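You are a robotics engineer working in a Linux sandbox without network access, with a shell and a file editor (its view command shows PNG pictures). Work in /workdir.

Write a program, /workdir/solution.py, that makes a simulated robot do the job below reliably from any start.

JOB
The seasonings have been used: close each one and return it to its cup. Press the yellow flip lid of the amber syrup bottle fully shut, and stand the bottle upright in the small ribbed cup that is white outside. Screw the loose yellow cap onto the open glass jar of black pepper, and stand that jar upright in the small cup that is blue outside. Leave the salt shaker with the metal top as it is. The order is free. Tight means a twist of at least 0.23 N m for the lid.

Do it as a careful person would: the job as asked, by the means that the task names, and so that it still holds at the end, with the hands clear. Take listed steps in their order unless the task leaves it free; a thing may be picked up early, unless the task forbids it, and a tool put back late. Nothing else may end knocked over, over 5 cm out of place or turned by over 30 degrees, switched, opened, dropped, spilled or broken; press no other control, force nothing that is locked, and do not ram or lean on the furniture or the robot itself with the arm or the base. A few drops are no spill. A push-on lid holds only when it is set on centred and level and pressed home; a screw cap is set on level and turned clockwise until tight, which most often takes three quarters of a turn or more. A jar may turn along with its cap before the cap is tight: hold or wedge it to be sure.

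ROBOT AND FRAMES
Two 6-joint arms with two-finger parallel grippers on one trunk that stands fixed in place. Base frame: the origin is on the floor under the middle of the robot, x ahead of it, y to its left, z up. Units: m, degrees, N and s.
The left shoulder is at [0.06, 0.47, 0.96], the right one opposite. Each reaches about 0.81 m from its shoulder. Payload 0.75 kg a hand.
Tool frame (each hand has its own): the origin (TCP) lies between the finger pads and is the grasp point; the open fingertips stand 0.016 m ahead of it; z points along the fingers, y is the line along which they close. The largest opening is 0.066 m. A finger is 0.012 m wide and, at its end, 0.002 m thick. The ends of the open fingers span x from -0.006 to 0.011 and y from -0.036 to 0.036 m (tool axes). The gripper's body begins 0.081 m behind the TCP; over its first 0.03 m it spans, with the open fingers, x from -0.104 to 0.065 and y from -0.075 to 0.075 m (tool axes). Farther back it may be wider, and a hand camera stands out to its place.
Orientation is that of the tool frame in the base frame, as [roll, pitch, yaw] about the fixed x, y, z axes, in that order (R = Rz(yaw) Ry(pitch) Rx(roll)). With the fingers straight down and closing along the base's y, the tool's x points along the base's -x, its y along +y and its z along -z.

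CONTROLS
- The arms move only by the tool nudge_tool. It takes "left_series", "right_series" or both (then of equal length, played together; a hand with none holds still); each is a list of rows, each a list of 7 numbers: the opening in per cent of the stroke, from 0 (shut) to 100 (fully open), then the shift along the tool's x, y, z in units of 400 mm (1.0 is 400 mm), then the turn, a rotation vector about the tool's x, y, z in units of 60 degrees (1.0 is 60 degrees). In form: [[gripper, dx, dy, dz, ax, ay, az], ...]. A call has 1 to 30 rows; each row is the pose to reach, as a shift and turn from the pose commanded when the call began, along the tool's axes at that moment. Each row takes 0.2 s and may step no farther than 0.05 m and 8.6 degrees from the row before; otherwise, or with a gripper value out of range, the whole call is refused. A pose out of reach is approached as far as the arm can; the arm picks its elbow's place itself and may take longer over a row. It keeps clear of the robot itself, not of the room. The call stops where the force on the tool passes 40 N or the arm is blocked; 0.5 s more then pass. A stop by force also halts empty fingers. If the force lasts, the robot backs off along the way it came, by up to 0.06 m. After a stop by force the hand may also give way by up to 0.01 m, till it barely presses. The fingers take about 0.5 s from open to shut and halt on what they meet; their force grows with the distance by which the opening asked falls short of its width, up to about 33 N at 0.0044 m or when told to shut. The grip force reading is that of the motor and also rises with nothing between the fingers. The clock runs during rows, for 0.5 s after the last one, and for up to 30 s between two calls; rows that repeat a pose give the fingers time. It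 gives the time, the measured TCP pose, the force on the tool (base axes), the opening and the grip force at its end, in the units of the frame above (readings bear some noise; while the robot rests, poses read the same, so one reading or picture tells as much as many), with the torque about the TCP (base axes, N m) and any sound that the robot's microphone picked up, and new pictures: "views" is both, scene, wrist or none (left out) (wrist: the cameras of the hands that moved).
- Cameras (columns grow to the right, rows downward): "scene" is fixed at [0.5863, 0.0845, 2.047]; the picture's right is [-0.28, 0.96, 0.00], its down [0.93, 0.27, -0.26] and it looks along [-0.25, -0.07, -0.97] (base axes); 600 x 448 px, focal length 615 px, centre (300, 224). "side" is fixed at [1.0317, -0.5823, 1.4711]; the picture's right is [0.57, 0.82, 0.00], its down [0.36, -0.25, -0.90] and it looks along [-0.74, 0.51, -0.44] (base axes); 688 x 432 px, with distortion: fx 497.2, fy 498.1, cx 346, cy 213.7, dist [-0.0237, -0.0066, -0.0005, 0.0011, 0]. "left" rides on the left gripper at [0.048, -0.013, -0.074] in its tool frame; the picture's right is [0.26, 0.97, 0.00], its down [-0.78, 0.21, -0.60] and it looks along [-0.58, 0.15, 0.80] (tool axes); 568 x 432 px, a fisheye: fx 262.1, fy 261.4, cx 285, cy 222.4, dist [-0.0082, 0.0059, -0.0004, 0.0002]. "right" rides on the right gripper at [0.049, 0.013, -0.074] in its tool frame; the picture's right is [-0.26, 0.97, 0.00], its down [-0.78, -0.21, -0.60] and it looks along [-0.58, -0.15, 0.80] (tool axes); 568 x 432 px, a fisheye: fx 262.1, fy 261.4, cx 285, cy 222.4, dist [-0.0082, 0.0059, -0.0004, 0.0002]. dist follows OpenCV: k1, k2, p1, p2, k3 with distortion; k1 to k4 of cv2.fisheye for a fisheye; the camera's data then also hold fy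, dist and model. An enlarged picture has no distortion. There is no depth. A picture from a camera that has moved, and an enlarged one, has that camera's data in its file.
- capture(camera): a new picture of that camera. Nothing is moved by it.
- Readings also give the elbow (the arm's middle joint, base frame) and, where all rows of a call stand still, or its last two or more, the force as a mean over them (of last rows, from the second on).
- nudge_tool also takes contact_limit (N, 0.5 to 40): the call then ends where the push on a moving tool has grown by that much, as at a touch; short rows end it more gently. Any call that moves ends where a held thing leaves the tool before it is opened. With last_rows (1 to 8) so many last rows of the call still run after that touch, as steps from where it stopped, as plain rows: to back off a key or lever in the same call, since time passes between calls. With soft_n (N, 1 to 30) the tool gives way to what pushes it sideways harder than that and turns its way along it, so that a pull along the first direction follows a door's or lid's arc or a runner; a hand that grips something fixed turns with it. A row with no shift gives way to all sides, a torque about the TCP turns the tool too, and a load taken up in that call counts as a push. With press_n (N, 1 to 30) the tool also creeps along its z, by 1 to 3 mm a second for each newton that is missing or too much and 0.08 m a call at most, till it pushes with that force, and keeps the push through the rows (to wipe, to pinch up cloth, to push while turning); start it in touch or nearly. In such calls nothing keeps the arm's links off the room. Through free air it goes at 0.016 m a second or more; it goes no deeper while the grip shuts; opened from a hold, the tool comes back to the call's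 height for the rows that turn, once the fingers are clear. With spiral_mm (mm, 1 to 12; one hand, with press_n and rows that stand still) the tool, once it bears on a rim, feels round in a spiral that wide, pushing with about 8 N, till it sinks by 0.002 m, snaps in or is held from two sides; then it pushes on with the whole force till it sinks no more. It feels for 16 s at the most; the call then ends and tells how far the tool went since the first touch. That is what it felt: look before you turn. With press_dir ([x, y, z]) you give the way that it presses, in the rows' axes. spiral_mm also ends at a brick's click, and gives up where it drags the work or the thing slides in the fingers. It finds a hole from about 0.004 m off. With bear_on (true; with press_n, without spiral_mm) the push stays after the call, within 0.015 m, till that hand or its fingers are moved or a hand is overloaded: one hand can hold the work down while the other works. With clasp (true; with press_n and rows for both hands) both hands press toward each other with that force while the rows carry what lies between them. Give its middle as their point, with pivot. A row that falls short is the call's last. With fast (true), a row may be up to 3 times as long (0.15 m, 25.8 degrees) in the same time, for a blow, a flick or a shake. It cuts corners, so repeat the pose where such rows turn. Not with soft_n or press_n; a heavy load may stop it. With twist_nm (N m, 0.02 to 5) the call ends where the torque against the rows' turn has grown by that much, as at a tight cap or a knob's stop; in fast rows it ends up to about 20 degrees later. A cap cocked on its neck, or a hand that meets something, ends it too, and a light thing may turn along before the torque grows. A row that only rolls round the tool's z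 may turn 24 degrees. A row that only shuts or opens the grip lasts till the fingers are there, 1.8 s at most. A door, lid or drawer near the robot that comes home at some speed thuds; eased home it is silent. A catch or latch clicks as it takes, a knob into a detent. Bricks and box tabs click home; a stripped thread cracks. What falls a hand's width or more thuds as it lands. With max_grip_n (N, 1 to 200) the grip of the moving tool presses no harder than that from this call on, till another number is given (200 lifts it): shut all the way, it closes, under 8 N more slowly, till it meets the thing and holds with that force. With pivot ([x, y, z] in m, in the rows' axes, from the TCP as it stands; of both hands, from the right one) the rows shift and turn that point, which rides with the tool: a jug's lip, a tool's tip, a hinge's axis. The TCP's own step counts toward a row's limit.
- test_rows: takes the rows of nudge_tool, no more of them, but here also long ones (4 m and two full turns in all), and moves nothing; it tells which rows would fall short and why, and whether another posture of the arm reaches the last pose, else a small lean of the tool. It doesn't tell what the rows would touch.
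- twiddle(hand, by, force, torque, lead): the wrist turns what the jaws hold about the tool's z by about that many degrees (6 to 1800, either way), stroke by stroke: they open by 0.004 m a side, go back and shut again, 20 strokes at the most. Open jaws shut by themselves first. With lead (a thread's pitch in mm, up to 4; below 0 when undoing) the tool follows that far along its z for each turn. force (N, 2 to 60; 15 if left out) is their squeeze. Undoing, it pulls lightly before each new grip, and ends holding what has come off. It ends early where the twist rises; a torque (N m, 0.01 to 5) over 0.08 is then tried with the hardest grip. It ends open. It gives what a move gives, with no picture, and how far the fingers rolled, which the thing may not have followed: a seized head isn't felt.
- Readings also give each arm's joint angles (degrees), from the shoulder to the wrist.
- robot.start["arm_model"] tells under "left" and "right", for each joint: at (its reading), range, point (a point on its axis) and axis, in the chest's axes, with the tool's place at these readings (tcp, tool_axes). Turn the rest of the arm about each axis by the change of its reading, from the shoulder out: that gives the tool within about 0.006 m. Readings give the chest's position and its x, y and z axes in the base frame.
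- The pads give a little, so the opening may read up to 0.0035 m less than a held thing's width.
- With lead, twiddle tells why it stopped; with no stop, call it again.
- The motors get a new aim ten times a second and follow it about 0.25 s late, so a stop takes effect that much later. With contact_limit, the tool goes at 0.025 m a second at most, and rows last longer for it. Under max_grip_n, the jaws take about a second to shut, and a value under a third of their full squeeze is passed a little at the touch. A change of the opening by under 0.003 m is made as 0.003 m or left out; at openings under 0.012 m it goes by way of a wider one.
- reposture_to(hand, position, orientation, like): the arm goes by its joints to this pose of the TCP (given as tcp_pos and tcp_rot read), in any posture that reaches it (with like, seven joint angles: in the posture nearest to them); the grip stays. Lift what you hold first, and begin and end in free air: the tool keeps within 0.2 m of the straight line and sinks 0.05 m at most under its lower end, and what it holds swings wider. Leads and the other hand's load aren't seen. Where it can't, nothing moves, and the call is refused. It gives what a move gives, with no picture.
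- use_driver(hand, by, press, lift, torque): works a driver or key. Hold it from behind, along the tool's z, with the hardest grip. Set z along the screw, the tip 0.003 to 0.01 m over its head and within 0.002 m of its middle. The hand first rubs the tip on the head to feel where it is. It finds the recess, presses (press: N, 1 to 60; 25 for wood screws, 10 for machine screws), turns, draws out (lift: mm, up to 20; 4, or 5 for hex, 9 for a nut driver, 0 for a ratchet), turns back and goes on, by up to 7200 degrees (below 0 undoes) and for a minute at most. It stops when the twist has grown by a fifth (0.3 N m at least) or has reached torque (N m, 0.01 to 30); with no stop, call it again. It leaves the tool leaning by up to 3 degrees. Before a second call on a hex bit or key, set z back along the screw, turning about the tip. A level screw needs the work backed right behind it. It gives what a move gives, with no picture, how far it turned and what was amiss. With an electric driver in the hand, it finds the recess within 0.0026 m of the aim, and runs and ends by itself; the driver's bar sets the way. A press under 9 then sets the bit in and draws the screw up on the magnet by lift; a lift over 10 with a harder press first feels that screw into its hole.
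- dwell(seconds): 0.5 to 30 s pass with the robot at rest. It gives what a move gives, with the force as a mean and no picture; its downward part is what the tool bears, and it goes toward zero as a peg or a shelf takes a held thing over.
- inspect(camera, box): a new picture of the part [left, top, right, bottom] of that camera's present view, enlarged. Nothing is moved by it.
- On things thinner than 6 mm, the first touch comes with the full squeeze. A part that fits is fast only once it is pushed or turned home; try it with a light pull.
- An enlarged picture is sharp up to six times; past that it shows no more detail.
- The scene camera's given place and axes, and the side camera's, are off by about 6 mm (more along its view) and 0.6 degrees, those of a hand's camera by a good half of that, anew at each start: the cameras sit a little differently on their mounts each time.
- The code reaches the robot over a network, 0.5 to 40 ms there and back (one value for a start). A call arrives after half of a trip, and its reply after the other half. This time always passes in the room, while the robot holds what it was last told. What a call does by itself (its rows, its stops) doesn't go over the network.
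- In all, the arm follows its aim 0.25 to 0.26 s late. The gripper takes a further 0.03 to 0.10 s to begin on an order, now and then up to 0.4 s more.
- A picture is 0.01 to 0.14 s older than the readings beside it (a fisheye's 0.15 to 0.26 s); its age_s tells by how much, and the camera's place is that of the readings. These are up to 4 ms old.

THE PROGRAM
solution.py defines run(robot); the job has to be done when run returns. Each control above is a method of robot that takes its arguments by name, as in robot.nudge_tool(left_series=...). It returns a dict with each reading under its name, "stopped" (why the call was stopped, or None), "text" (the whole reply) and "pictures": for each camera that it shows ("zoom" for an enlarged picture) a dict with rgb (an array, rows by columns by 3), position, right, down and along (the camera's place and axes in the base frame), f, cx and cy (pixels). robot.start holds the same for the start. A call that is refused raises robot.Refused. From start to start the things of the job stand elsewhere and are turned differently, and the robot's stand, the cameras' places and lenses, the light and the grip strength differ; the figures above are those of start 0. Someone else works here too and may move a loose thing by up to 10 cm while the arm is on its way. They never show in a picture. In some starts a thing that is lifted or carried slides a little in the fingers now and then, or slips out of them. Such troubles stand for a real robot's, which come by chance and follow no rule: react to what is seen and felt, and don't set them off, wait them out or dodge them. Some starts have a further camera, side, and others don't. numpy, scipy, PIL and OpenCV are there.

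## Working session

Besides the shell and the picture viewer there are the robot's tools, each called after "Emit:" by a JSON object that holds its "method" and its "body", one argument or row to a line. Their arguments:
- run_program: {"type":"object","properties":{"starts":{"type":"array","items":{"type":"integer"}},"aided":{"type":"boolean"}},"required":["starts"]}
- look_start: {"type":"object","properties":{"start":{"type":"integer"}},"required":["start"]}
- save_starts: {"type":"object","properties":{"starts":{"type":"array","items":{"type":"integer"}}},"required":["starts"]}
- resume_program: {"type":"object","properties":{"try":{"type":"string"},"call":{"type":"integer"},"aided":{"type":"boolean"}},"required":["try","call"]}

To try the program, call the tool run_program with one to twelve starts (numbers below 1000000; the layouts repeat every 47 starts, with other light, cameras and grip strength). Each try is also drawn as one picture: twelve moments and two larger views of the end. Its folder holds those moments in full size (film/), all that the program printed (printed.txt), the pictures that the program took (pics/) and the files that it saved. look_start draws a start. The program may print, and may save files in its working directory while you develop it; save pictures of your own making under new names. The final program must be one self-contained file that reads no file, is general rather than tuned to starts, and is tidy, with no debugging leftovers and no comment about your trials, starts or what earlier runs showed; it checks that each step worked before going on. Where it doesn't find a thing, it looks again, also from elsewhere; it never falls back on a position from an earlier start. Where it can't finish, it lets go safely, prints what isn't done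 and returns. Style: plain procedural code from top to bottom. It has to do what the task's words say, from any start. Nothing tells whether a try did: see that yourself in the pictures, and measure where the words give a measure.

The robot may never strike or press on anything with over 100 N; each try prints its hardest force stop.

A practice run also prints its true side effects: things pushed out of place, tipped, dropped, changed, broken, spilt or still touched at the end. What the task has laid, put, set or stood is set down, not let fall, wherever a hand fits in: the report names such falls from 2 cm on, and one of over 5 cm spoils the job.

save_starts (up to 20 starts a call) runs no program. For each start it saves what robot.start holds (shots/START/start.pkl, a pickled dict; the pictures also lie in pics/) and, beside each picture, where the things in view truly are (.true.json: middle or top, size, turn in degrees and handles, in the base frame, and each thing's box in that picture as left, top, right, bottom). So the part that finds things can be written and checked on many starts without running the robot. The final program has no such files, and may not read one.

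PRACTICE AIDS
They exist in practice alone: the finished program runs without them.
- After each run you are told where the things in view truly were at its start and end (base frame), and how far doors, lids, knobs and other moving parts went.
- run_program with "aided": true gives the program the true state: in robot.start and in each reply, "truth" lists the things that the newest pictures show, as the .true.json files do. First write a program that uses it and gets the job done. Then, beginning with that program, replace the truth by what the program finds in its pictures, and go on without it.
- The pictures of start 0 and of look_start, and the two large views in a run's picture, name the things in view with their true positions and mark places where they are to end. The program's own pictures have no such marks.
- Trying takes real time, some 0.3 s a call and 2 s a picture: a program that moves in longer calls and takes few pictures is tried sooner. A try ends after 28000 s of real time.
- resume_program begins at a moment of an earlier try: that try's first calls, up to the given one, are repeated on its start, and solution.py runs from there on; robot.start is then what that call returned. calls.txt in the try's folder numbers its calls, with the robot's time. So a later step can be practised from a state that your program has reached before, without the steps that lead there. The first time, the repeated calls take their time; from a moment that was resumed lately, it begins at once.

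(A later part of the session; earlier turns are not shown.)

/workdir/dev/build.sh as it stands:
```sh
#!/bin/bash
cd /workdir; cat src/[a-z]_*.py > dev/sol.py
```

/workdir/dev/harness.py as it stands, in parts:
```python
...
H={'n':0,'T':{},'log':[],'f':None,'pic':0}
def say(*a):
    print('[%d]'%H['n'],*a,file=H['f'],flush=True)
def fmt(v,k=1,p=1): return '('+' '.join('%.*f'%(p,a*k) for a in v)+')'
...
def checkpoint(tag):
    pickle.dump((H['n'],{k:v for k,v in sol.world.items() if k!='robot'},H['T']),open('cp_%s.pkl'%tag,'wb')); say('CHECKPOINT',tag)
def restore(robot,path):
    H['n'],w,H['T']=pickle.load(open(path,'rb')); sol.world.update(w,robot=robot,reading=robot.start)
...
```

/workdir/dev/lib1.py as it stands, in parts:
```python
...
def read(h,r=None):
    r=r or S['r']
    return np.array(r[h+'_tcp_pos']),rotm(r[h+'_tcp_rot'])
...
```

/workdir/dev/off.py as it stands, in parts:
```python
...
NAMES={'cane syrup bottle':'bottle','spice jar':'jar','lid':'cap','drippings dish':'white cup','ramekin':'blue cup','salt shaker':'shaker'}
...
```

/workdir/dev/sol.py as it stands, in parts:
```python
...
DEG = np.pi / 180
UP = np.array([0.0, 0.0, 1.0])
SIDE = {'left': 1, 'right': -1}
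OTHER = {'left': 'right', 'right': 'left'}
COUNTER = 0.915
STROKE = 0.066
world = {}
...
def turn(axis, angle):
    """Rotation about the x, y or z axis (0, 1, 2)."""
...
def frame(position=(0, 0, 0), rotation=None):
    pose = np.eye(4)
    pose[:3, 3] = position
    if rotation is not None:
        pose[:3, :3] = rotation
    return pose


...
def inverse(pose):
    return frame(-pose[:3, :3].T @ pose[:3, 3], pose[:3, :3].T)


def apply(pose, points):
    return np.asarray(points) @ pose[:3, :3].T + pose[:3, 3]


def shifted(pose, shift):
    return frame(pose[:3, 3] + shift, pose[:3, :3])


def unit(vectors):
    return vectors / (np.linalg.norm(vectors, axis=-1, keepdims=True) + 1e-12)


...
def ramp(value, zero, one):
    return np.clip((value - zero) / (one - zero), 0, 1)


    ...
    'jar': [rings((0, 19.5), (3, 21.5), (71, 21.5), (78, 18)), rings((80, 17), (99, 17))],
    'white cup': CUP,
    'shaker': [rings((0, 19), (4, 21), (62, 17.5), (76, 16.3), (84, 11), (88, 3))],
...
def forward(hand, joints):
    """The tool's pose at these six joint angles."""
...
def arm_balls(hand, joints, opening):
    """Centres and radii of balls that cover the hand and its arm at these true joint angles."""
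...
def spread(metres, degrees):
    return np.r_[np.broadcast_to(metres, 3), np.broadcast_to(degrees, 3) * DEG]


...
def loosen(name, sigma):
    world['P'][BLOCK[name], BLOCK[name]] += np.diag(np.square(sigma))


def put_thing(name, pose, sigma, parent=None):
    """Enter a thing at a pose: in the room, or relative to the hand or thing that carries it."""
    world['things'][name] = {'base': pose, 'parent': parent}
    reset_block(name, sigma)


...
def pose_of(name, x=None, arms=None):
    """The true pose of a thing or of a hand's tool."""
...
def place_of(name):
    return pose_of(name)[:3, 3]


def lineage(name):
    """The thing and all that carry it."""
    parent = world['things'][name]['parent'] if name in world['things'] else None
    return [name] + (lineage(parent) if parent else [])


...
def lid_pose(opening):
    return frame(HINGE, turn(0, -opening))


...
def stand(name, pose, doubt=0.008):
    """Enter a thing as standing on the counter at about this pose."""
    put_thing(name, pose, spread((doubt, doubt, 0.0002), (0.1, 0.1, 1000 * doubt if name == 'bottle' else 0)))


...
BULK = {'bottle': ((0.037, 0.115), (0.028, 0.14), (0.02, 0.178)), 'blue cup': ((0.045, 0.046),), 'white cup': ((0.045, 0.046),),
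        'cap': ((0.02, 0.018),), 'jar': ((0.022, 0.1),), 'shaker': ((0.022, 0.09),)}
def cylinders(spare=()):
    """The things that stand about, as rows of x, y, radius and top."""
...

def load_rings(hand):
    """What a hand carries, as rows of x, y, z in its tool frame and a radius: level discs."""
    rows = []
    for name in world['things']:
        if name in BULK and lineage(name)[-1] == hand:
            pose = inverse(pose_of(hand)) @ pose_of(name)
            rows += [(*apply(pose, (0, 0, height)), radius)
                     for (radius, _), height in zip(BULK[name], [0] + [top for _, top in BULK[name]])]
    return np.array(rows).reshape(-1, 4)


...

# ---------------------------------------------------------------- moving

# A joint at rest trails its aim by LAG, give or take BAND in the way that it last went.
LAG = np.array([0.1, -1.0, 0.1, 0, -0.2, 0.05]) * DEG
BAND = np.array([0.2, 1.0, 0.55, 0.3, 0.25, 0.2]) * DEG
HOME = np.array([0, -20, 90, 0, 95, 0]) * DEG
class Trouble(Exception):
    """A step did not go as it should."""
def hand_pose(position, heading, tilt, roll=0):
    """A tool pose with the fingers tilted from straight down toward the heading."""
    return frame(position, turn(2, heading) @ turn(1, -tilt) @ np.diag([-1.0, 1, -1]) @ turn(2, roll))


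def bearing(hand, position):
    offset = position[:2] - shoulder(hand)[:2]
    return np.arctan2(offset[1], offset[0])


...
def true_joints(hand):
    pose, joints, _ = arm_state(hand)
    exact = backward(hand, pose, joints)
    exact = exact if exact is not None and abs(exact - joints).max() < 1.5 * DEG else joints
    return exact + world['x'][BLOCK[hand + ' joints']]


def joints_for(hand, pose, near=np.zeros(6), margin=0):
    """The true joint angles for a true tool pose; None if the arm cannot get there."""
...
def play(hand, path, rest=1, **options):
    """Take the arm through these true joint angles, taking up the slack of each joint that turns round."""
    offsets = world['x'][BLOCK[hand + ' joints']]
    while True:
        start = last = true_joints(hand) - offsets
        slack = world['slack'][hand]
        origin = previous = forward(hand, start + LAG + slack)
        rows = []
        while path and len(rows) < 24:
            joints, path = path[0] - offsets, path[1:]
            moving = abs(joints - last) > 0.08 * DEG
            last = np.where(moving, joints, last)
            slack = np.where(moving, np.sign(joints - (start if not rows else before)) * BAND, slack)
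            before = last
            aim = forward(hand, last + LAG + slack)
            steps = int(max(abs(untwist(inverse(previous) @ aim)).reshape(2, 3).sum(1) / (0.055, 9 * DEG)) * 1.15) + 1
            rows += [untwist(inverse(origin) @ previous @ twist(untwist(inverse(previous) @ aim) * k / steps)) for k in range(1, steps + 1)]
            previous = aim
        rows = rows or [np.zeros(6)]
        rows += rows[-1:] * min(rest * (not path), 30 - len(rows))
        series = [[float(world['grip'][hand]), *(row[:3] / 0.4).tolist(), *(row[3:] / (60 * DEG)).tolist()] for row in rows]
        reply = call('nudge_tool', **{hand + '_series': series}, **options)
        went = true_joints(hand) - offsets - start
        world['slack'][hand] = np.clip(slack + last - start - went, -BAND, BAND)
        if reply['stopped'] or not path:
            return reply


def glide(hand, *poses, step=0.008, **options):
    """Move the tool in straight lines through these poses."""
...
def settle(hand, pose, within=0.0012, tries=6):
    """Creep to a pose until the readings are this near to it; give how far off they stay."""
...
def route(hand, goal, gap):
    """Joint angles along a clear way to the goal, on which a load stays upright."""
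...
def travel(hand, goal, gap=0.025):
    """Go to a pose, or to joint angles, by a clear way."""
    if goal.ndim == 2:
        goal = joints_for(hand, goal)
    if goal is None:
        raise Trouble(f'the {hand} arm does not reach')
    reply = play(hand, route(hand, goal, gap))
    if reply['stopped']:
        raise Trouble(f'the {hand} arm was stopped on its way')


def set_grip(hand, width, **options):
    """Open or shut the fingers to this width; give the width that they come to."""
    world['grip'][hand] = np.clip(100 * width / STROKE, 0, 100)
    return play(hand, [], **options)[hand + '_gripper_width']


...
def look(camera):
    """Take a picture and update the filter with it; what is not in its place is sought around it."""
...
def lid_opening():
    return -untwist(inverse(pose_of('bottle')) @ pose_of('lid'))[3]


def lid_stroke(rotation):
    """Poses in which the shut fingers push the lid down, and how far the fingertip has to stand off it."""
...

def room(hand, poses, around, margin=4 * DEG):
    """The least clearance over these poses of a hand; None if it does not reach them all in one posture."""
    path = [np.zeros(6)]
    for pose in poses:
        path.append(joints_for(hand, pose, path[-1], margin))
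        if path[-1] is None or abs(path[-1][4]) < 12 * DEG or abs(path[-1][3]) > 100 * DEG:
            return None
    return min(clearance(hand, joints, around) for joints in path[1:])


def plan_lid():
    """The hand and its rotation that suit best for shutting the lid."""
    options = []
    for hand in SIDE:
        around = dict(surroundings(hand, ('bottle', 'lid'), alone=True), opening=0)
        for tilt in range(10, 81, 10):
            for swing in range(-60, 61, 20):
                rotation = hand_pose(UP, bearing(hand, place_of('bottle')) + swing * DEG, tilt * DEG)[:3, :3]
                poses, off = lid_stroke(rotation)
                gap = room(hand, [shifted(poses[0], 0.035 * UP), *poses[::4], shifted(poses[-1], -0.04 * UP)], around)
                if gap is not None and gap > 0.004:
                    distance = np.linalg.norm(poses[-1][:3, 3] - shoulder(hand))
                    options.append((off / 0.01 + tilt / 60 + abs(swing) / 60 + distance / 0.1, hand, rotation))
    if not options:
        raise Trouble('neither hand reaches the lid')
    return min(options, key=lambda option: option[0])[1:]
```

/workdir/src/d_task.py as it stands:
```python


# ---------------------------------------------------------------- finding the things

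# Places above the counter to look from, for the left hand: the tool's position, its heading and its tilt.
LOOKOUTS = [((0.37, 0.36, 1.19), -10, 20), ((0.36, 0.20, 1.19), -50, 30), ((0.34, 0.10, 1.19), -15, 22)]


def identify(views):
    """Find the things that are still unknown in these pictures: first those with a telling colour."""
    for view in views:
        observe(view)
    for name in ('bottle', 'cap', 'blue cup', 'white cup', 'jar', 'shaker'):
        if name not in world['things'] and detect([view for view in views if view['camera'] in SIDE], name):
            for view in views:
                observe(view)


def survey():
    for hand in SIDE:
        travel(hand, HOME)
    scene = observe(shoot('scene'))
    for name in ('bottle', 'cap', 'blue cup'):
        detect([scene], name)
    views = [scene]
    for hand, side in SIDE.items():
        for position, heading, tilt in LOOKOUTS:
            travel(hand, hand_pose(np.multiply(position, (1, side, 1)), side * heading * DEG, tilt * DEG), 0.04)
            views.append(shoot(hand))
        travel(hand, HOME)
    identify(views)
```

View /workdir/dev/a.png

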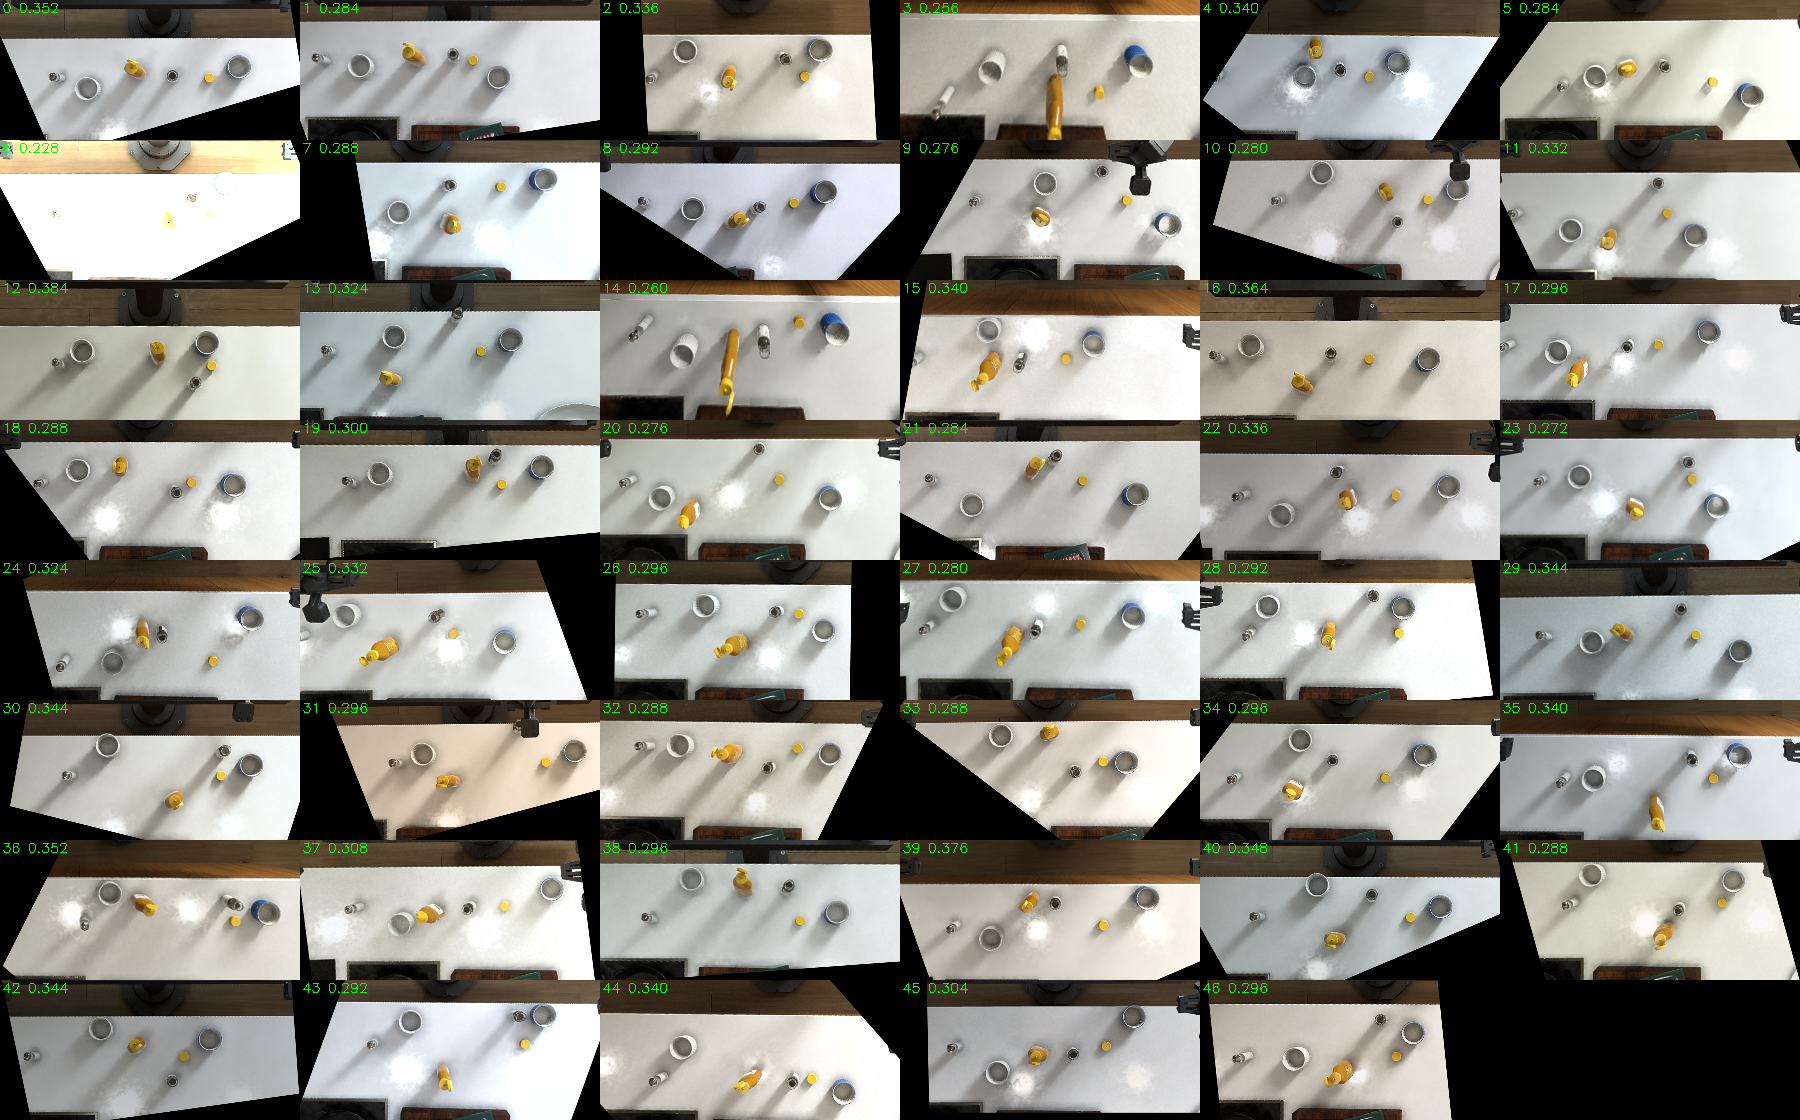

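```bash
cd /workdir; python - <<'E'
import re
p='src/c_motion.py'; s=open(p).read()
a=s.index('def load_rings'); b=s.index('# ---------------------------------------------------------------- moving')
s=s[:a]+'''def discs_of(name, pose):
    """A thing at this pose as level discs: rows of x, y, z and radius."""
    heights = [0] + [top for _, top in BULK[name]]
    return np.array([(*apply(pose, (0, 0, height)), radius) for (radius, _), height in zip(BULK[name], heights)])


def load_of(hand):
    """What a hand carries, as discs in its tool frame."""
    names = [name for name in world['things'] if name in BULK and lineage(name)[-1] == hand]
    return np.vstack([np.zeros((0, 4))] + [discs_of(name, inverse(pose_of(hand)) @ pose_of(name)) for name in names])


def surroundings(hand, spare=(), alone=False):
    """All that a moving hand has to keep clear of; alone, the other arm is taken to be out of the way."""
    other = OTHER[hand]
    centres, radii = arm_balls(other, true_joints(other), world['reading'][other + '_gripper_width'])
    load = load_of(other)
    centres, radii = np.r_[centres, apply(pose_of(other), load[:, :3])], np.r_[radii, load[:, 3]]
    return {'cylinders': cylinders(spare), 'other': (centres + (0, 0, 9 * alone), radii), 'load': load_of(hand),
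            'opening': world['reading'][hand + '_gripper_width']}


def clearance(hand, joints, around, low=False):
    """The least gap of an arm and its load to their surroundings; low, fingers and load may near the counter."""
    centres, radii = arm_balls(hand, joints, around['opening'])
    x, y, radius, top = around['cylinders'].T
    beside = np.hypot(centres[:, :1] - x, centres[:, 1:2] - y) - radius
    floor = COUNTER + np.interp(centres[:, 0] + radii, (0.15, 0.22, 0.7, 0.74), (-0.08, 0, 0, 0.08))
    gaps = [np.min(np.hypot(np.maximum(beside, 0), np.maximum(centres[:, 2:] - top, 0)) - radii[:, None]),
            np.min((centres[:, 2] - radii - floor)[6 * low:])]
    if len(around['load']):
        discs, reach = apply(forward(hand, joints), around['load'][:, :3]), around['load'][:, 3]
        beside = np.hypot(discs[:, :1] - x, discs[:, 1:2] - y) - radius - reach[:, None]
        gaps += [np.maximum(beside, discs[:, 2:] - top).min(), discs[:, 2].min() - COUNTER + low]
        centres, radii = np.r_[centres, discs], np.r_[radii, reach]
    others, sizes = around['other']
    return min(*gaps, np.min(np.linalg.norm(centres[:, None] - others, axis=2) - radii[:, None] - sizes))


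def strain(hand, poses, around):
    """How ill these poses suit an arm: cramped, stretched or with a straight wrist; infinite if it cannot take them."""
    path = [np.zeros(6)]
    for pose in poses:
        path.append(joints_for(hand, pose, path[-1], 3 * DEG))
        if path[-1] is None:
            return np.inf
    path = np.array(path[1:])
    gap = min(clearance(hand, joints, around, low=True) for joints in path)
    if gap < 0.004 or np.ptp(path[:, 3]) > 70 * DEG or abs(path[:, 3]).max() > 140 * DEG:
        return np.inf
    return (3 * ramp(gap, 0.03, 0.004) ** 2 + 3 * ramp(path[:, 2].min(), 65 * DEG, 19 * DEG) ** 2
            + 3 * ramp(abs(path[:, 4]).min(), 25 * DEG, 0) ** 2 + abs(path[:, 3]).max() / 3)


'''+s[b:]
s=s.replace("LAG = np.array([0.1, -1.0, 0.1, 0, -0.2, 0.05]) * DEG","LAG = np.array([0, -0.9, 0.05, 0, -0.1, 0]) * DEG")
s=s.replace("BAND = np.array([0.2, 1.0, 0.55, 0.3, 0.25, 0.2]) * DEG","BAND = np.array([0.1, 0.85, 0.38, 0.12, 0.13, 0.08]) * DEG")
s=s.replace('''        if reply['stopped'] or not path:
            return reply
''','''        if reply['stopped'] and not options:
            raise Trouble(f"the {hand} arm was stopped: {reply['stopped']}")
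        if reply['stopped'] or not path:
            return reply
''')
s=s.replace('''    reply = play(hand, route(hand, goal, gap))
    if reply['stopped']:
        raise Trouble(f'the {hand} arm was stopped on its way')
''','''    play(hand, route(hand, goal, gap))


def press(hand, force, rows=6, **options):
    """Let the tool sink straight down until it presses with this force."""
    return play(hand, [], rest=rows, press_n=force, press_dir=(-pose_of(hand)[2, :3]).tolist(), **options)
''')
open(p,'w').write(s)

p='src/e_lid.py'; s=open(p).read()
a=s.index('def room(')
s=s[:a]+'''def plan_lid():
    """The hand and its rotation that suit best for shutting the lid."""
    options = []
    for hand in SIDE:
        around = dict(surroundings(hand, ('bottle', 'lid'), alone=True), opening=0)
        for tilt in range(10, 81, 10):
            for swing in range(-60, 61, 20):
                rotation = hand_pose(UP, bearing(hand, place_of('bottle')) + swing * DEG, tilt * DEG)[:3, :3]
                poses, off = lid_stroke(rotation)
                cost = strain(hand, [shifted(poses[0], 0.035 * UP), *poses[::4], shifted(poses[-1], -0.02 * UP)], around)
                options.append((cost + off / 0.01 + tilt / 60 + abs(swing) / 60, hand, rotation))
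    return cheapest(options, 'neither hand reaches the lid')


def shut_lid():
    hand, rotation = plan_lid()
    planned = pose_of('bottle')
    travel(hand, shifted(lid_stroke(rotation)[0][0], 0.035 * UP), 0.015)
    confirm(hand, 'bottle', planned)
    set_grip(hand, 0)
    settle(hand, shifted(lid_stroke(rotation)[0][0], 0.02 * UP), 0.003)
    confirm(hand, 'bottle', planned)
    poses = lid_stroke(rotation)[0]
    settle(hand, poses[0], 0.003)
    heard = glide(hand, *poses[1:], step=0.004)['text']
    for force in (8, 14, 20):
        heard += press(hand, force, 8)['text']
        if 'click' in heard:
            break
    settle(hand, shifted(poses[-1], 0.025 * UP), 0.008)
    set_grip(hand, STROKE)
    put_thing('lid', lid_pose(0), spread(0.0002, (5, 0.1, 0.1)), 'bottle')
    found = look(hand)
'''
open(p,'w').write(s)
p='src/d_task.py'; s=open(p).read()
s+='''

def confirm(camera, name, planned):
    """Make sure in a new picture that a thing is still about where the plan has it."""
    if name not in look(camera):
        raise Trouble(f'the {name} is not where it was')
    if np.linalg.norm(place_of(name) - planned[:3, 3]) > 0.015:
        raise Trouble(f'the {name} has moved')


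def cheapest(options, complaint):
    cost, *choice = min(options, key=lambda option: option[0], default=(np.inf,))
    if cost == np.inf:
        raise Trouble(complaint)
    return choice
'''
open(p,'w').write(s)
E
cat > src/f_carry.py <<'E'


# ---------------------------------------------------------------- picking and placing

# The height at which each thing is gripped, and its width there; the middle of the pads in the tool's frame.
GRIPS = {'bottle': (0.159, 0.038), 'jar': (0.059, 0.043), 'cap': (0.012, 0.038)}
PAD = np.array([0.003, 0, 0.007])
BACK = frame((0, 0, -0.055))


def grip_pose(name, place, heading, tilt):
    """The pose of a hand that grips a thing which stands at this place."""
    return hand_pose(place + GRIPS[name][0] * UP, heading, tilt) @ frame(-PAD)


def stance(hand, name, place, tilt, lift, around):
    """The cost and heading of the best way to grip a thing at a place, to lift it and to back off from it."""
    options = []
    for swing in np.arange(-75, 76, 15) * DEG:
        heading = bearing(hand, place) + swing
        pose = grip_pose(name, place, heading, tilt)
        options.append((strain(hand, [pose @ BACK, pose, shifted(pose, lift * UP)], around) + abs(swing), heading))
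    return min(options)


def riders(name):
    return [other for other in world['things'] if name in lineage(other)]


def plan_carry(name, goal, lift):
    """The hand, its tilt and its two headings that suit best for carrying a thing to a place."""
    options = []
    for hand in SIDE:
        around = dict(surroundings(hand, riders(name), alone=True), opening=STROKE)
        for tilt in np.arange(0, 91, 10) * DEG:
            first, taking = stance(hand, name, place_of(name), tilt, 0.03, around)
            second, leaving = stance(hand, name, goal, tilt, lift, around)
            options.append((first + second + abs(tilt - 30 * DEG), hand, tilt, taking, leaving))
    return cheapest(options, f'neither hand can carry the {name}')


def grasp(hand, name, heading, tilt):
    """Bring the open fingers round a thing, guided by the hand's camera, and shut them on it."""
    planned = pose_of(name)
    set_grip(hand, STROKE)
    travel(hand, grip_pose(name, place_of(name), heading, tilt) @ BACK)
    for back, within in ((0.03, 0.004), (0.008, 0.002), (0, 0.0015)):
        confirm(hand, name, planned)
        settle(hand, grip_pose(name, place_of(name), heading, tilt) @ frame((0, 0, -back)), within)
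    confirm(hand, name, planned)
    world['grip'][hand] = 0
    width = play(hand, [], rest=6)[hand + '_gripper_width']
    if not -0.007 < width - GRIPS[name][1] < 0.005:
        raise Trouble(f'the fingers did not get the {name}')
    held = inverse(pose_of(hand)) @ pose_of(name)
    centring = apply(held, GRIPS[name][0] * UP)[1]
    put_thing(name, shifted(held, (0, -centring, 0)), spread(0.002, 1.5), hand)


def standing_pose(hand, name, place, heading):
    """The pose of a hand in which what it holds stands upright at a place."""
    held = inverse(pose_of(hand)) @ pose_of(name)
    up = held[:3, 2]
    left = unit((0, 1, 0) - up * up[1])
    rotation = turn(2, heading) @ np.array([np.cross(left, up), left, up])
    return frame(place - rotation @ held[:3, 3], rotation)


def check_hold(hand, name):
    """Measure anew how a thing sits in the fingers."""
    loosen(name, spread(0.001, 0.7))
    if name not in look(hand):
        raise Trouble(f'the {name} is not in the fingers')


def lift(hand, name, height):
    loosen(hand + ' joints', np.full(6, 0.15 * DEG))
    settle(hand, shifted(pose_of(hand), height * UP), 0.008)
    check_hold(hand, name)


def release(hand, name, floor):
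    """Open the fingers and back off from a thing that stands at this height."""
    pose = pose_of(name)
    set_grip(hand, STROKE)
    stand(name, frame((*pose[:2, 3], floor), turn(2, np.arctan2(pose[1, 0], pose[0, 0]))), 0.004)
    settle(hand, pose_of(hand) @ BACK, 0.012)
E
cat > dev/exp.py <<'E'
import harness,sol
from harness import *
from sol import *
def truth(name):
    t=[t for t in H['truth']['things' ] if NAMES.get(t['name'])==name] if isinstance(H['truth'],dict) else [t for t in H['truth'] if NAMES.get(t['name'])==name]
    return t
def f(robot):
    restore(robot,'/workdir/runs/009_start0/cp_survey.pkl')
    shut_lid(); say('lid',lid_opening()/DEG); checkpoint('lid')
    goal=place_of('white cup')+0.008*UP
    hand,tilt,taking,leaving=plan_carry('bottle',goal,0.06); say(hand,tilt/DEG,taking/DEG,leaving/DEG)
    grasp(hand,'bottle',taking,tilt); checkpoint('grasp')
    lift(hand,'bottle',0.03)
    def rep():
        say('est',fmt(apply(pose_of('bottle'),(0,0,0.083)),1000),'up',fmt(pose_of('bottle')[:2,2],1/DEG),'cup',fmt(place_of('white cup'),1000),truth('bottle'),truth('white cup'))
    rep()
    at=lambda h: standing_pose(hand,'bottle',place_of('white cup')+h*UP,leaving)
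    travel(hand,at(0.066)); check_hold(hand,'bottle'); rep(); look('scene'); rep()
    settle(hand,at(0.056)); check_hold(hand,'bottle'); look('scene'); rep(); checkpoint('hover')
    settle(hand,at(0.05)); glide(hand,at(0.012),step=0.004); look('scene'); rep()
    press(hand,3); look('scene'); rep()
    release(hand,'bottle',COUNTER+0.008); look(hand); rep(); checkpoint('bottle')
E
bash dev/build.sh; cat solution.py
```

```text
import sys
sys.path.insert(0,'/workdir/dev')
def run(robot):
    import harness, exp
    harness.go(robot,exp.f)
```

Emit:
{"method": "resume_program", "body": {
  "try": "009_start0",
  "call": 19,
  "aided": true
}}

```text
start 0: the program ran to its end; ended at 101 s after 53 calls; force stops 0; side effects: none; picture: runs/012_start0/film.png
truly, at the start (base frame, m): cane syrup bottle flip lid middle [0.46, -0.044, 1.102], turned to 80.0 degrees (shut 0.0, open 150.0); cane syrup bottle middle [0.477, -0.052, 0.998], turned 65.0 degrees; fat dish top [0.543, -0.241, 0.923], turned -4.0 degrees; spice jar middle [0.496, 0.088, 0.965], turned -179.0 degrees; ramekin top [0.46, 0.344, 0.923], turned -90.0 degrees; ramekin middle [0.46, 0.344, 0.938], turned -90.0 degrees; salt shaker middle [0.5, -0.356, 0.959], turned -90.0 degrees; lid middle [0.5, 0.234, 0.924], turned -90.0 degrees; drippings dish middle [0.543, -0.241, 0.938], turned -4.0 degrees
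truly, at the end (base frame, m): cane syrup bottle flip lid middle [0.544, -0.242, 1.094], turned to -0.0 degrees (shut 0.0, open 150.0); cane syrup bottle middle [0.544, -0.242, 1.006], turned 45.0 degrees; fat dish top [0.543, -0.241, 0.923], turned -4.0 degrees; spice jar middle [0.496, 0.088, 0.965], turned -179.0 degrees; ramekin top [0.46, 0.344, 0.923], turned -90.0 degrees; salt shaker middle [0.5, -0.356, 0.959], turned -90.0 degrees; drippings dish middle [0.543, -0.241, 0.938], turned -4.0 degrees; ramekin middle [0.46, 0.344, 0.938], turned -90.0 degrees; lid middle [0.5, 0.234, 0.924], turned -90.0 degrees
truly, parts that move: cane syrup bottle flip lid turns from 0 (shut) to 150 (open) degrees: 80 at the start, -0 to 80 on the way, -0 at the end
```

```bash
cd /workdir; cut -c1-330 runs/012_start0/log.txt
```

```text
[20] nudge r 25  (449.6 -45.1 1157.2) F (-11 -14 -8) Mz 0.0 w66.0  
[21] LOOK 21 right right 0.81/1.0 bottle 0.93/0.5 lid 0.73/1.0 blue cup 0.82/1.0 cap 0.96/1.0 jar 0.60/0.9 | err  bo(5.6 1.1) ca(5.4 3.2) bl(5.0 3.9) wh(5.9 0.2) ja(5.4 2.6) sh(4.6 0.4) 0.2s
[22] nudge r 2  (451.5 -44.6 1158.8) F (-9 -12 -8) Mz 0.04 w0.0  
[23] nudge r 3  (448.2 -41.0 1139.4) F (15 16 8) Mz -0.03 w0.0  
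[24] nudge r 2  (446.5 -42.0 1143.8) F (11 11 3) Mz 0.02 w0.0  
[25] LOOK 25 right right 0.82/1.0 bottle 0.87/0.5 lid 0.71/1.0 blue cup 0.81/1.0 cap 0.96/1.0 jar 0.60/1.0 | err  bo(5.7 1.1) ca(5.5 3.2) bl(5.0 3.8) wh(6.1 0.2) ja(5.4 2.5) sh(4.8 0.3) 0.2s
[26] nudge r 4  (444.1 -41.9 1124.6) F (13 15 7) Mz -0.02 w0.0  
[27] nudge r 15  (481.7 -61.0 1111.7) F (1 3 7) Mz -0.02 w0.0  heard: click
[28] nudge r 9 {'press_n': 8, 'press_dir': [0.77, -0.01, 0.64]} (483.6 -60.5 1108.8) F (9 11 15) Mz -0.02 w0.0  
[29] nudge r 5  (483.7 -63.6 1118.8) F (-13 -13 -8) Mz 0.0 w0.0  
[30] nudge r 3  (484.5 -61.2 1130.1) F (-3 -2 -10) Mz -0.07 w0.0  
[31] nudge r 2  (484.3 -61.2 1130.7) F (2 3 -4) Mz 0.02 w66.0  
[32] LOOK 32 right right 0.80/1.0 bottle 0.88/0.4 lid 0.67/0.9 blue cup 0.84/1.0 cap 0.93/1.0 jar 0.58/0.9 | err  bo(5.7 1.0) ca(5.5 3.1) bl(5.1 3.8) wh(6.1 0.2) ja(5.5 2.5) sh(4.8 0.4) 0.2s
[32] lid -2.336678088329705
[32] CHECKPOINT lid
[32] right 40.0 44.74825603385971 25.107684280093203
[33] nudge r 2  (484.7 -61.3 1131.5) F (2 3 -3) Mz -0.03 w66.0  
[34] nudge r 4  (456.2 -77.5 1124.5) F (0 -1 -8) Mz 0.05 w66.0  
[35] LOOK 35 right right 0.80/1.0 bottle 0.87/0.7 lid 0.63/0.9 blue cup 0.91/0.6 cap 0.94/1.0 jar 0.60/1.0 white cup 0.70/0.3 | err  bo(5.8 1.0) ca(5.6 3.1) bl(5.2 3.7) wh(6.2 0.1) ja(5.5 2.5) sh(5.0 0.3) 0.2s
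[36] nudge r 5  (465.7 -67.0 1106.3) F (-13 -13 -7) Mz 0.01 w66.0  
[37] LOOK 37 right right 0.79/1.0 bottle 0.90/0.6 lid 0.67/0.9 blue cup 0.94/0.4 cap 0.95/1.0 jar 0.61/1.0 white cup 0.52/0.3 | err  bo(5.9 1.0) ca(5.7 3.1) bl(5.2 3.7) wh(6.4 0.0) ja(5.6 2.5) sh(5.1 0.2) 0.2s
[38] nudge r 5  (477.1 -55.6 1087.8) F (-12 -14 -6) Mz 0.03 w66.0  
[39] LOOK 39 right right 0.79/1.0 bottle 0.89/0.6 lid 0.72/0.9 blue cup 0.73/0.3 cap 0.94/1.0 jar 0.59/0.9 | err  bo(6.0 0.9) ca(5.8 3.0) bl(5.3 3.7) wh(6.4 -0.0) ja(5.7 2.5) sh(5.2 0.2) 0.2s
[40] nudge r 3  (481.8 -51.2 1081.2) F (-15 -13 -6) Mz -0.02 w66.0  
[41] nudge r 2  (480.8 -50.1 1081.1) F (13 14 6) Mz -0.02 w66.0  
[42] nudge r 2  (480.9 -51.5 1078.1) F (16 15 6) Mz 0.04 w66.0  
[43] nudge r 2  (481.7 -53.3 1078.9) F (-0 0 -8) Mz 0.03 w66.0  
[44] nudge r 2  (481.5 -53.9 1085.8) F (11 11 2) Mz -0.02 w66.0  
[45] nudge r 2  (480.6 -53.6 1085.7) F (0 -0 0) Mz -0.01 w66.0  
[46] LOOK 46 right right 0.78/1.0 bottle 0.88/0.6 lid 0.73/0.9 blue cup 0.85/0.3 cap 0.93/1.0 jar 0.59/0.9 | err  bo(6.0 0.9) ca(5.8 3.0) bl(5.3 3.7) wh(6.5 -0.1) ja(5.7 2.5) sh(5.2 0.1) 0.2s
[47] nudge r 7  (480.3 -54.0 1086.2) F (-1 -3 0) Mz 0.01 w40.2  
[47] CHECKPOINT grasp
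[48] nudge r 5  (480.5 -54.1 1110.5) F (-17 -16 -15) Mz -0.01 w40.2  
[49] LOOK 49 right right 0.74/0.7 bottle 0.88/0.5 lid 0.80/0.7 blue cup 0.95/0.6 cap 0.96/1.0 jar 0.60/1.0 | err  ca(5.9 3.0) bl(5.4 3.6) wh(6.5 -0.1) ja(5.8 2.5) sh(5.3 0.0) 0.3s
[49] est (481.0 -52.2 1021.8) up (-0.2 0.6) cup (549.5 -241.1 915.1) [{'name': 'cane syrup bottle', 'centre': [0.476, -0.053, 1.023], 'size': [0.072, 0.046, 0.166], 'yaw': 65.0, 'tilt': 1, 'foot_top_z': [0.939, 1.106]}] [{'name': 'drippings dish', 'centre': [0.543, -0.241, 0.938], 'size': [0.09, 0.088, 0.046], 'yaw': -4.0, 'tilt
[50] nudge r 14  (549.7 -242.2 1141.5) F (16 10 3) Mz -0.05 w40.2  
[51] LOOK 51 right right 0.64/0.6 bottle 0.87/0.5 lid 0.75/0.7 jar 0.58/0.5 | err  ca(5.9 3.0) bl(5.5 3.6) wh(6.5 -0.2) ja(5.8 2.5) sh(5.2 -0.0) 0.2s
[51] est (549.7 -240.2 1053.4) up (0.8 0.0) cup (549.5 -241.2 915.1) [{'name': 'cane syrup bottle', 'centre': [0.543, -0.24, 1.053], 'size': [0.072, 0.046, 0.166], 'yaw': 46.0, 'tilt': 1, 'foot_top_z': [0.969, 1.137]}] [{'name': 'drippings dish', 'centre': [0.543, -0.241, 0.938], 'size': [0.09, 0.088, 0.046], 'yaw': -4.0, 'tilt'
[52] LOOK 52 scene bottle 0.89/0.5 blue cup 0.91/1.0 cap 0.98/1.0 jar 0.59/1.0 white cup 0.70/0.7 | err  ca(5.9 3.0) bl(5.4 3.7) wh(6.4 -0.2) ja(5.7 2.5) sh(5.1 -0.0) 0.2s
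[52] est (549.5 -240.3 1053.4) up (0.8 0.1) cup (549.4 -241.2 915.1) [{'name': 'cane syrup bottle', 'centre': [0.543, -0.24, 1.054], 'size': [0.072, 0.046, 0.166], 'yaw': 46.0, 'tilt': 1, 'foot_top_z': [0.969, 1.138]}] [{'name': 'drippings dish', 'centre': [0.543, -0.241, 0.938], 'size': [0.09, 0.088, 0.046], 'yaw': -4.0, 'tilt'
[53] nudge r 2  (549.2 -244.9 1138.0) F (22 12 8) Mz -0.08 w40.2  
[54] nudge r 2  (549.8 -246.1 1141.8) F (18 7 4) Mz 0.01 w40.2  
[55] nudge r 2  (548.1 -242.8 1145.0) F (16 7 1) Mz 0.01 w40.2  
[56] nudge r 2  (547.8 -242.8 1146.8) F (-14 -7 -14) Mz 0.03 w40.2  
[57] nudge r 2  (548.5 -242.2 1142.3) F (-1 0 -0) Mz -0.03 w40.2  
[58] LOOK 58 right right 0.66/0.6 bottle 0.87/0.5 lid 0.77/0.7 jar 0.60/0.5 | err  ca(5.9 3.0) bl(5.4 3.7) wh(6.4 -0.2) ja(5.7 2.4) sh(5.1 -0.0) 0.2s
[59] LOOK 59 scene bottle 0.88/0.5 lid 0.46/0.3 blue cup 0.92/1.0 cap 0.98/1.0 jar 0.59/1.0 white cup 0.70/0.6 | err  ca(5.9 3.1) bl(5.3 3.7) wh(6.3 -0.2) ja(5.7 2.4) sh(5.0 -0.0) 0.2s
[59] est (549.4 -240.2 1054.0) up (0.1 0.2) cup (549.3 -241.2 915.2) [{'name': 'cane syrup bottle', 'centre': [0.543, -0.24, 1.054], 'size': [0.072, 0.046, 0.166], 'yaw': 46.0, 'tilt': 1, 'foot_top_z': [0.97, 1.137]}] [{'name': 'drippings dish', 'centre': [0.543, -0.241, 0.938], 'size': [0.09, 0.088, 0.046], 'yaw': -4.0, 'tilt':
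[59] CHECKPOINT hover
[60] nudge r 2  (549.0 -243.5 1132.9) F (17 9 6) Mz -0.01 w39.9  
[61] nudge r 2  (548.3 -244.1 1134.1) F (14 8 2) Mz -0.04 w39.9  
[62] nudge r 2  (548.6 -245.5 1138.3) F (22 8 6) Mz 0.03 w39.9  
[63] nudge r 2  (547.3 -243.5 1138.8) F (-13 -6 -14) Mz -0.06 w39.9  
[64] nudge r 2  (546.9 -242.8 1139.0) F (-10 -6 -10) Mz 0.04 w39.9  
[65] nudge r 2  (547.3 -242.2 1138.3) F (-10 -4 -7) Mz -0.06 w39.9  
[66] nudge r 11  (549.7 -243.2 1095.0) F (16 10 4) Mz 0.02 w39.9  
[67] LOOK 67 scene blue cup 0.92/1.0 cap 0.98/1.0 jar 0.60/1.0 white cup 0.66/0.6 | err  ca(5.8 3.1) bl(5.3 3.8) wh(6.2 -0.2) ja(5.6 2.4) sh(4.9 -0.0) 0.1s
[67] est (550.2 -241.1 1006.8) up (0.2 0.1) cup (549.2 -241.2 915.2) [{'name': 'cane syrup bottle', 'centre': [0.544, -0.241, 1.007], 'size': [0.072, 0.046, 0.166], 'yaw': 46.0, 'tilt': 1, 'foot_top_z': [0.923, 1.09]}] [{'name': 'drippings dish', 'centre': [0.543, -0.241, 0.938], 'size': [0.09, 0.088, 0.046], 'yaw': -4.0, 'tilt'
[68] nudge r 7 {'press_n': 3, 'press_dir': [0.63, -0.02, 0.77]} (549.0 -244.0 1094.3) F (14 8 7) Mz 0.01 w39.9  
[69] LOOK 69 scene blue cup 0.92/1.0 cap 0.98/1.0 jar 0.60/1.0 white cup 0.67/0.6 | err  ca(5.8 3.2) bl(5.2 3.8) wh(6.2 -0.2) ja(5.5 2.5) sh(4.9 -0.0) 0.1s
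[69] est (550.7 -241.2 1006.1) up (-0.6 -0.3) cup (549.2 -241.2 915.2) [{'name': 'cane syrup bottle', 'centre': [0.544, -0.242, 1.006], 'size': [0.072, 0.046, 0.166], 'yaw': 45.0, 'tilt': 0, 'foot_top_z': [0.923, 1.09]}] [{'name': 'drippings dish', 'centre': [0.543, -0.241, 0.938], 'size': [0.09, 0.088, 0.046], 'yaw': -4.0, 'til
[70] nudge r 2  (549.0 -245.0 1094.2) F (13 7 4) Mz 0.0 w66.0  
[71] nudge r 8  (515.2 -264.2 1134.5) F (5 4 -3) Mz -0.05 w66.0  
[72] LOOK 72 right right 0.75/1.0 bottle 0.91/0.6 lid 0.67/0.9 jar 0.61/0.8 white cup 0.01/0.3 | err  bo(7.0 0.3) ca(6.1 4.6) bl(5.4 5.2) wh(7.2 1.2) ja(6.1 3.9) sh(6.1 1.3) 0.2s
[72] est (551.0 -241.7 1006.0) up (-0.0 -0.0) cup (550.2 -239.8 915.2) [{'name': 'cane syrup bottle', 'centre': [0.544, -0.242, 1.006], 'size': [0.072, 0.046, 0.166], 'yaw': 45.0, 'tilt': 0, 'foot_top_z': [0.923, 1.089]}] [{'name': 'drippings dish', 'centre': [0.543, -0.241, 0.938], 'size': [0.09, 0.088, 0.046], 'yaw': -4.0, 'ti
[72] CHECKPOINT bottle
```

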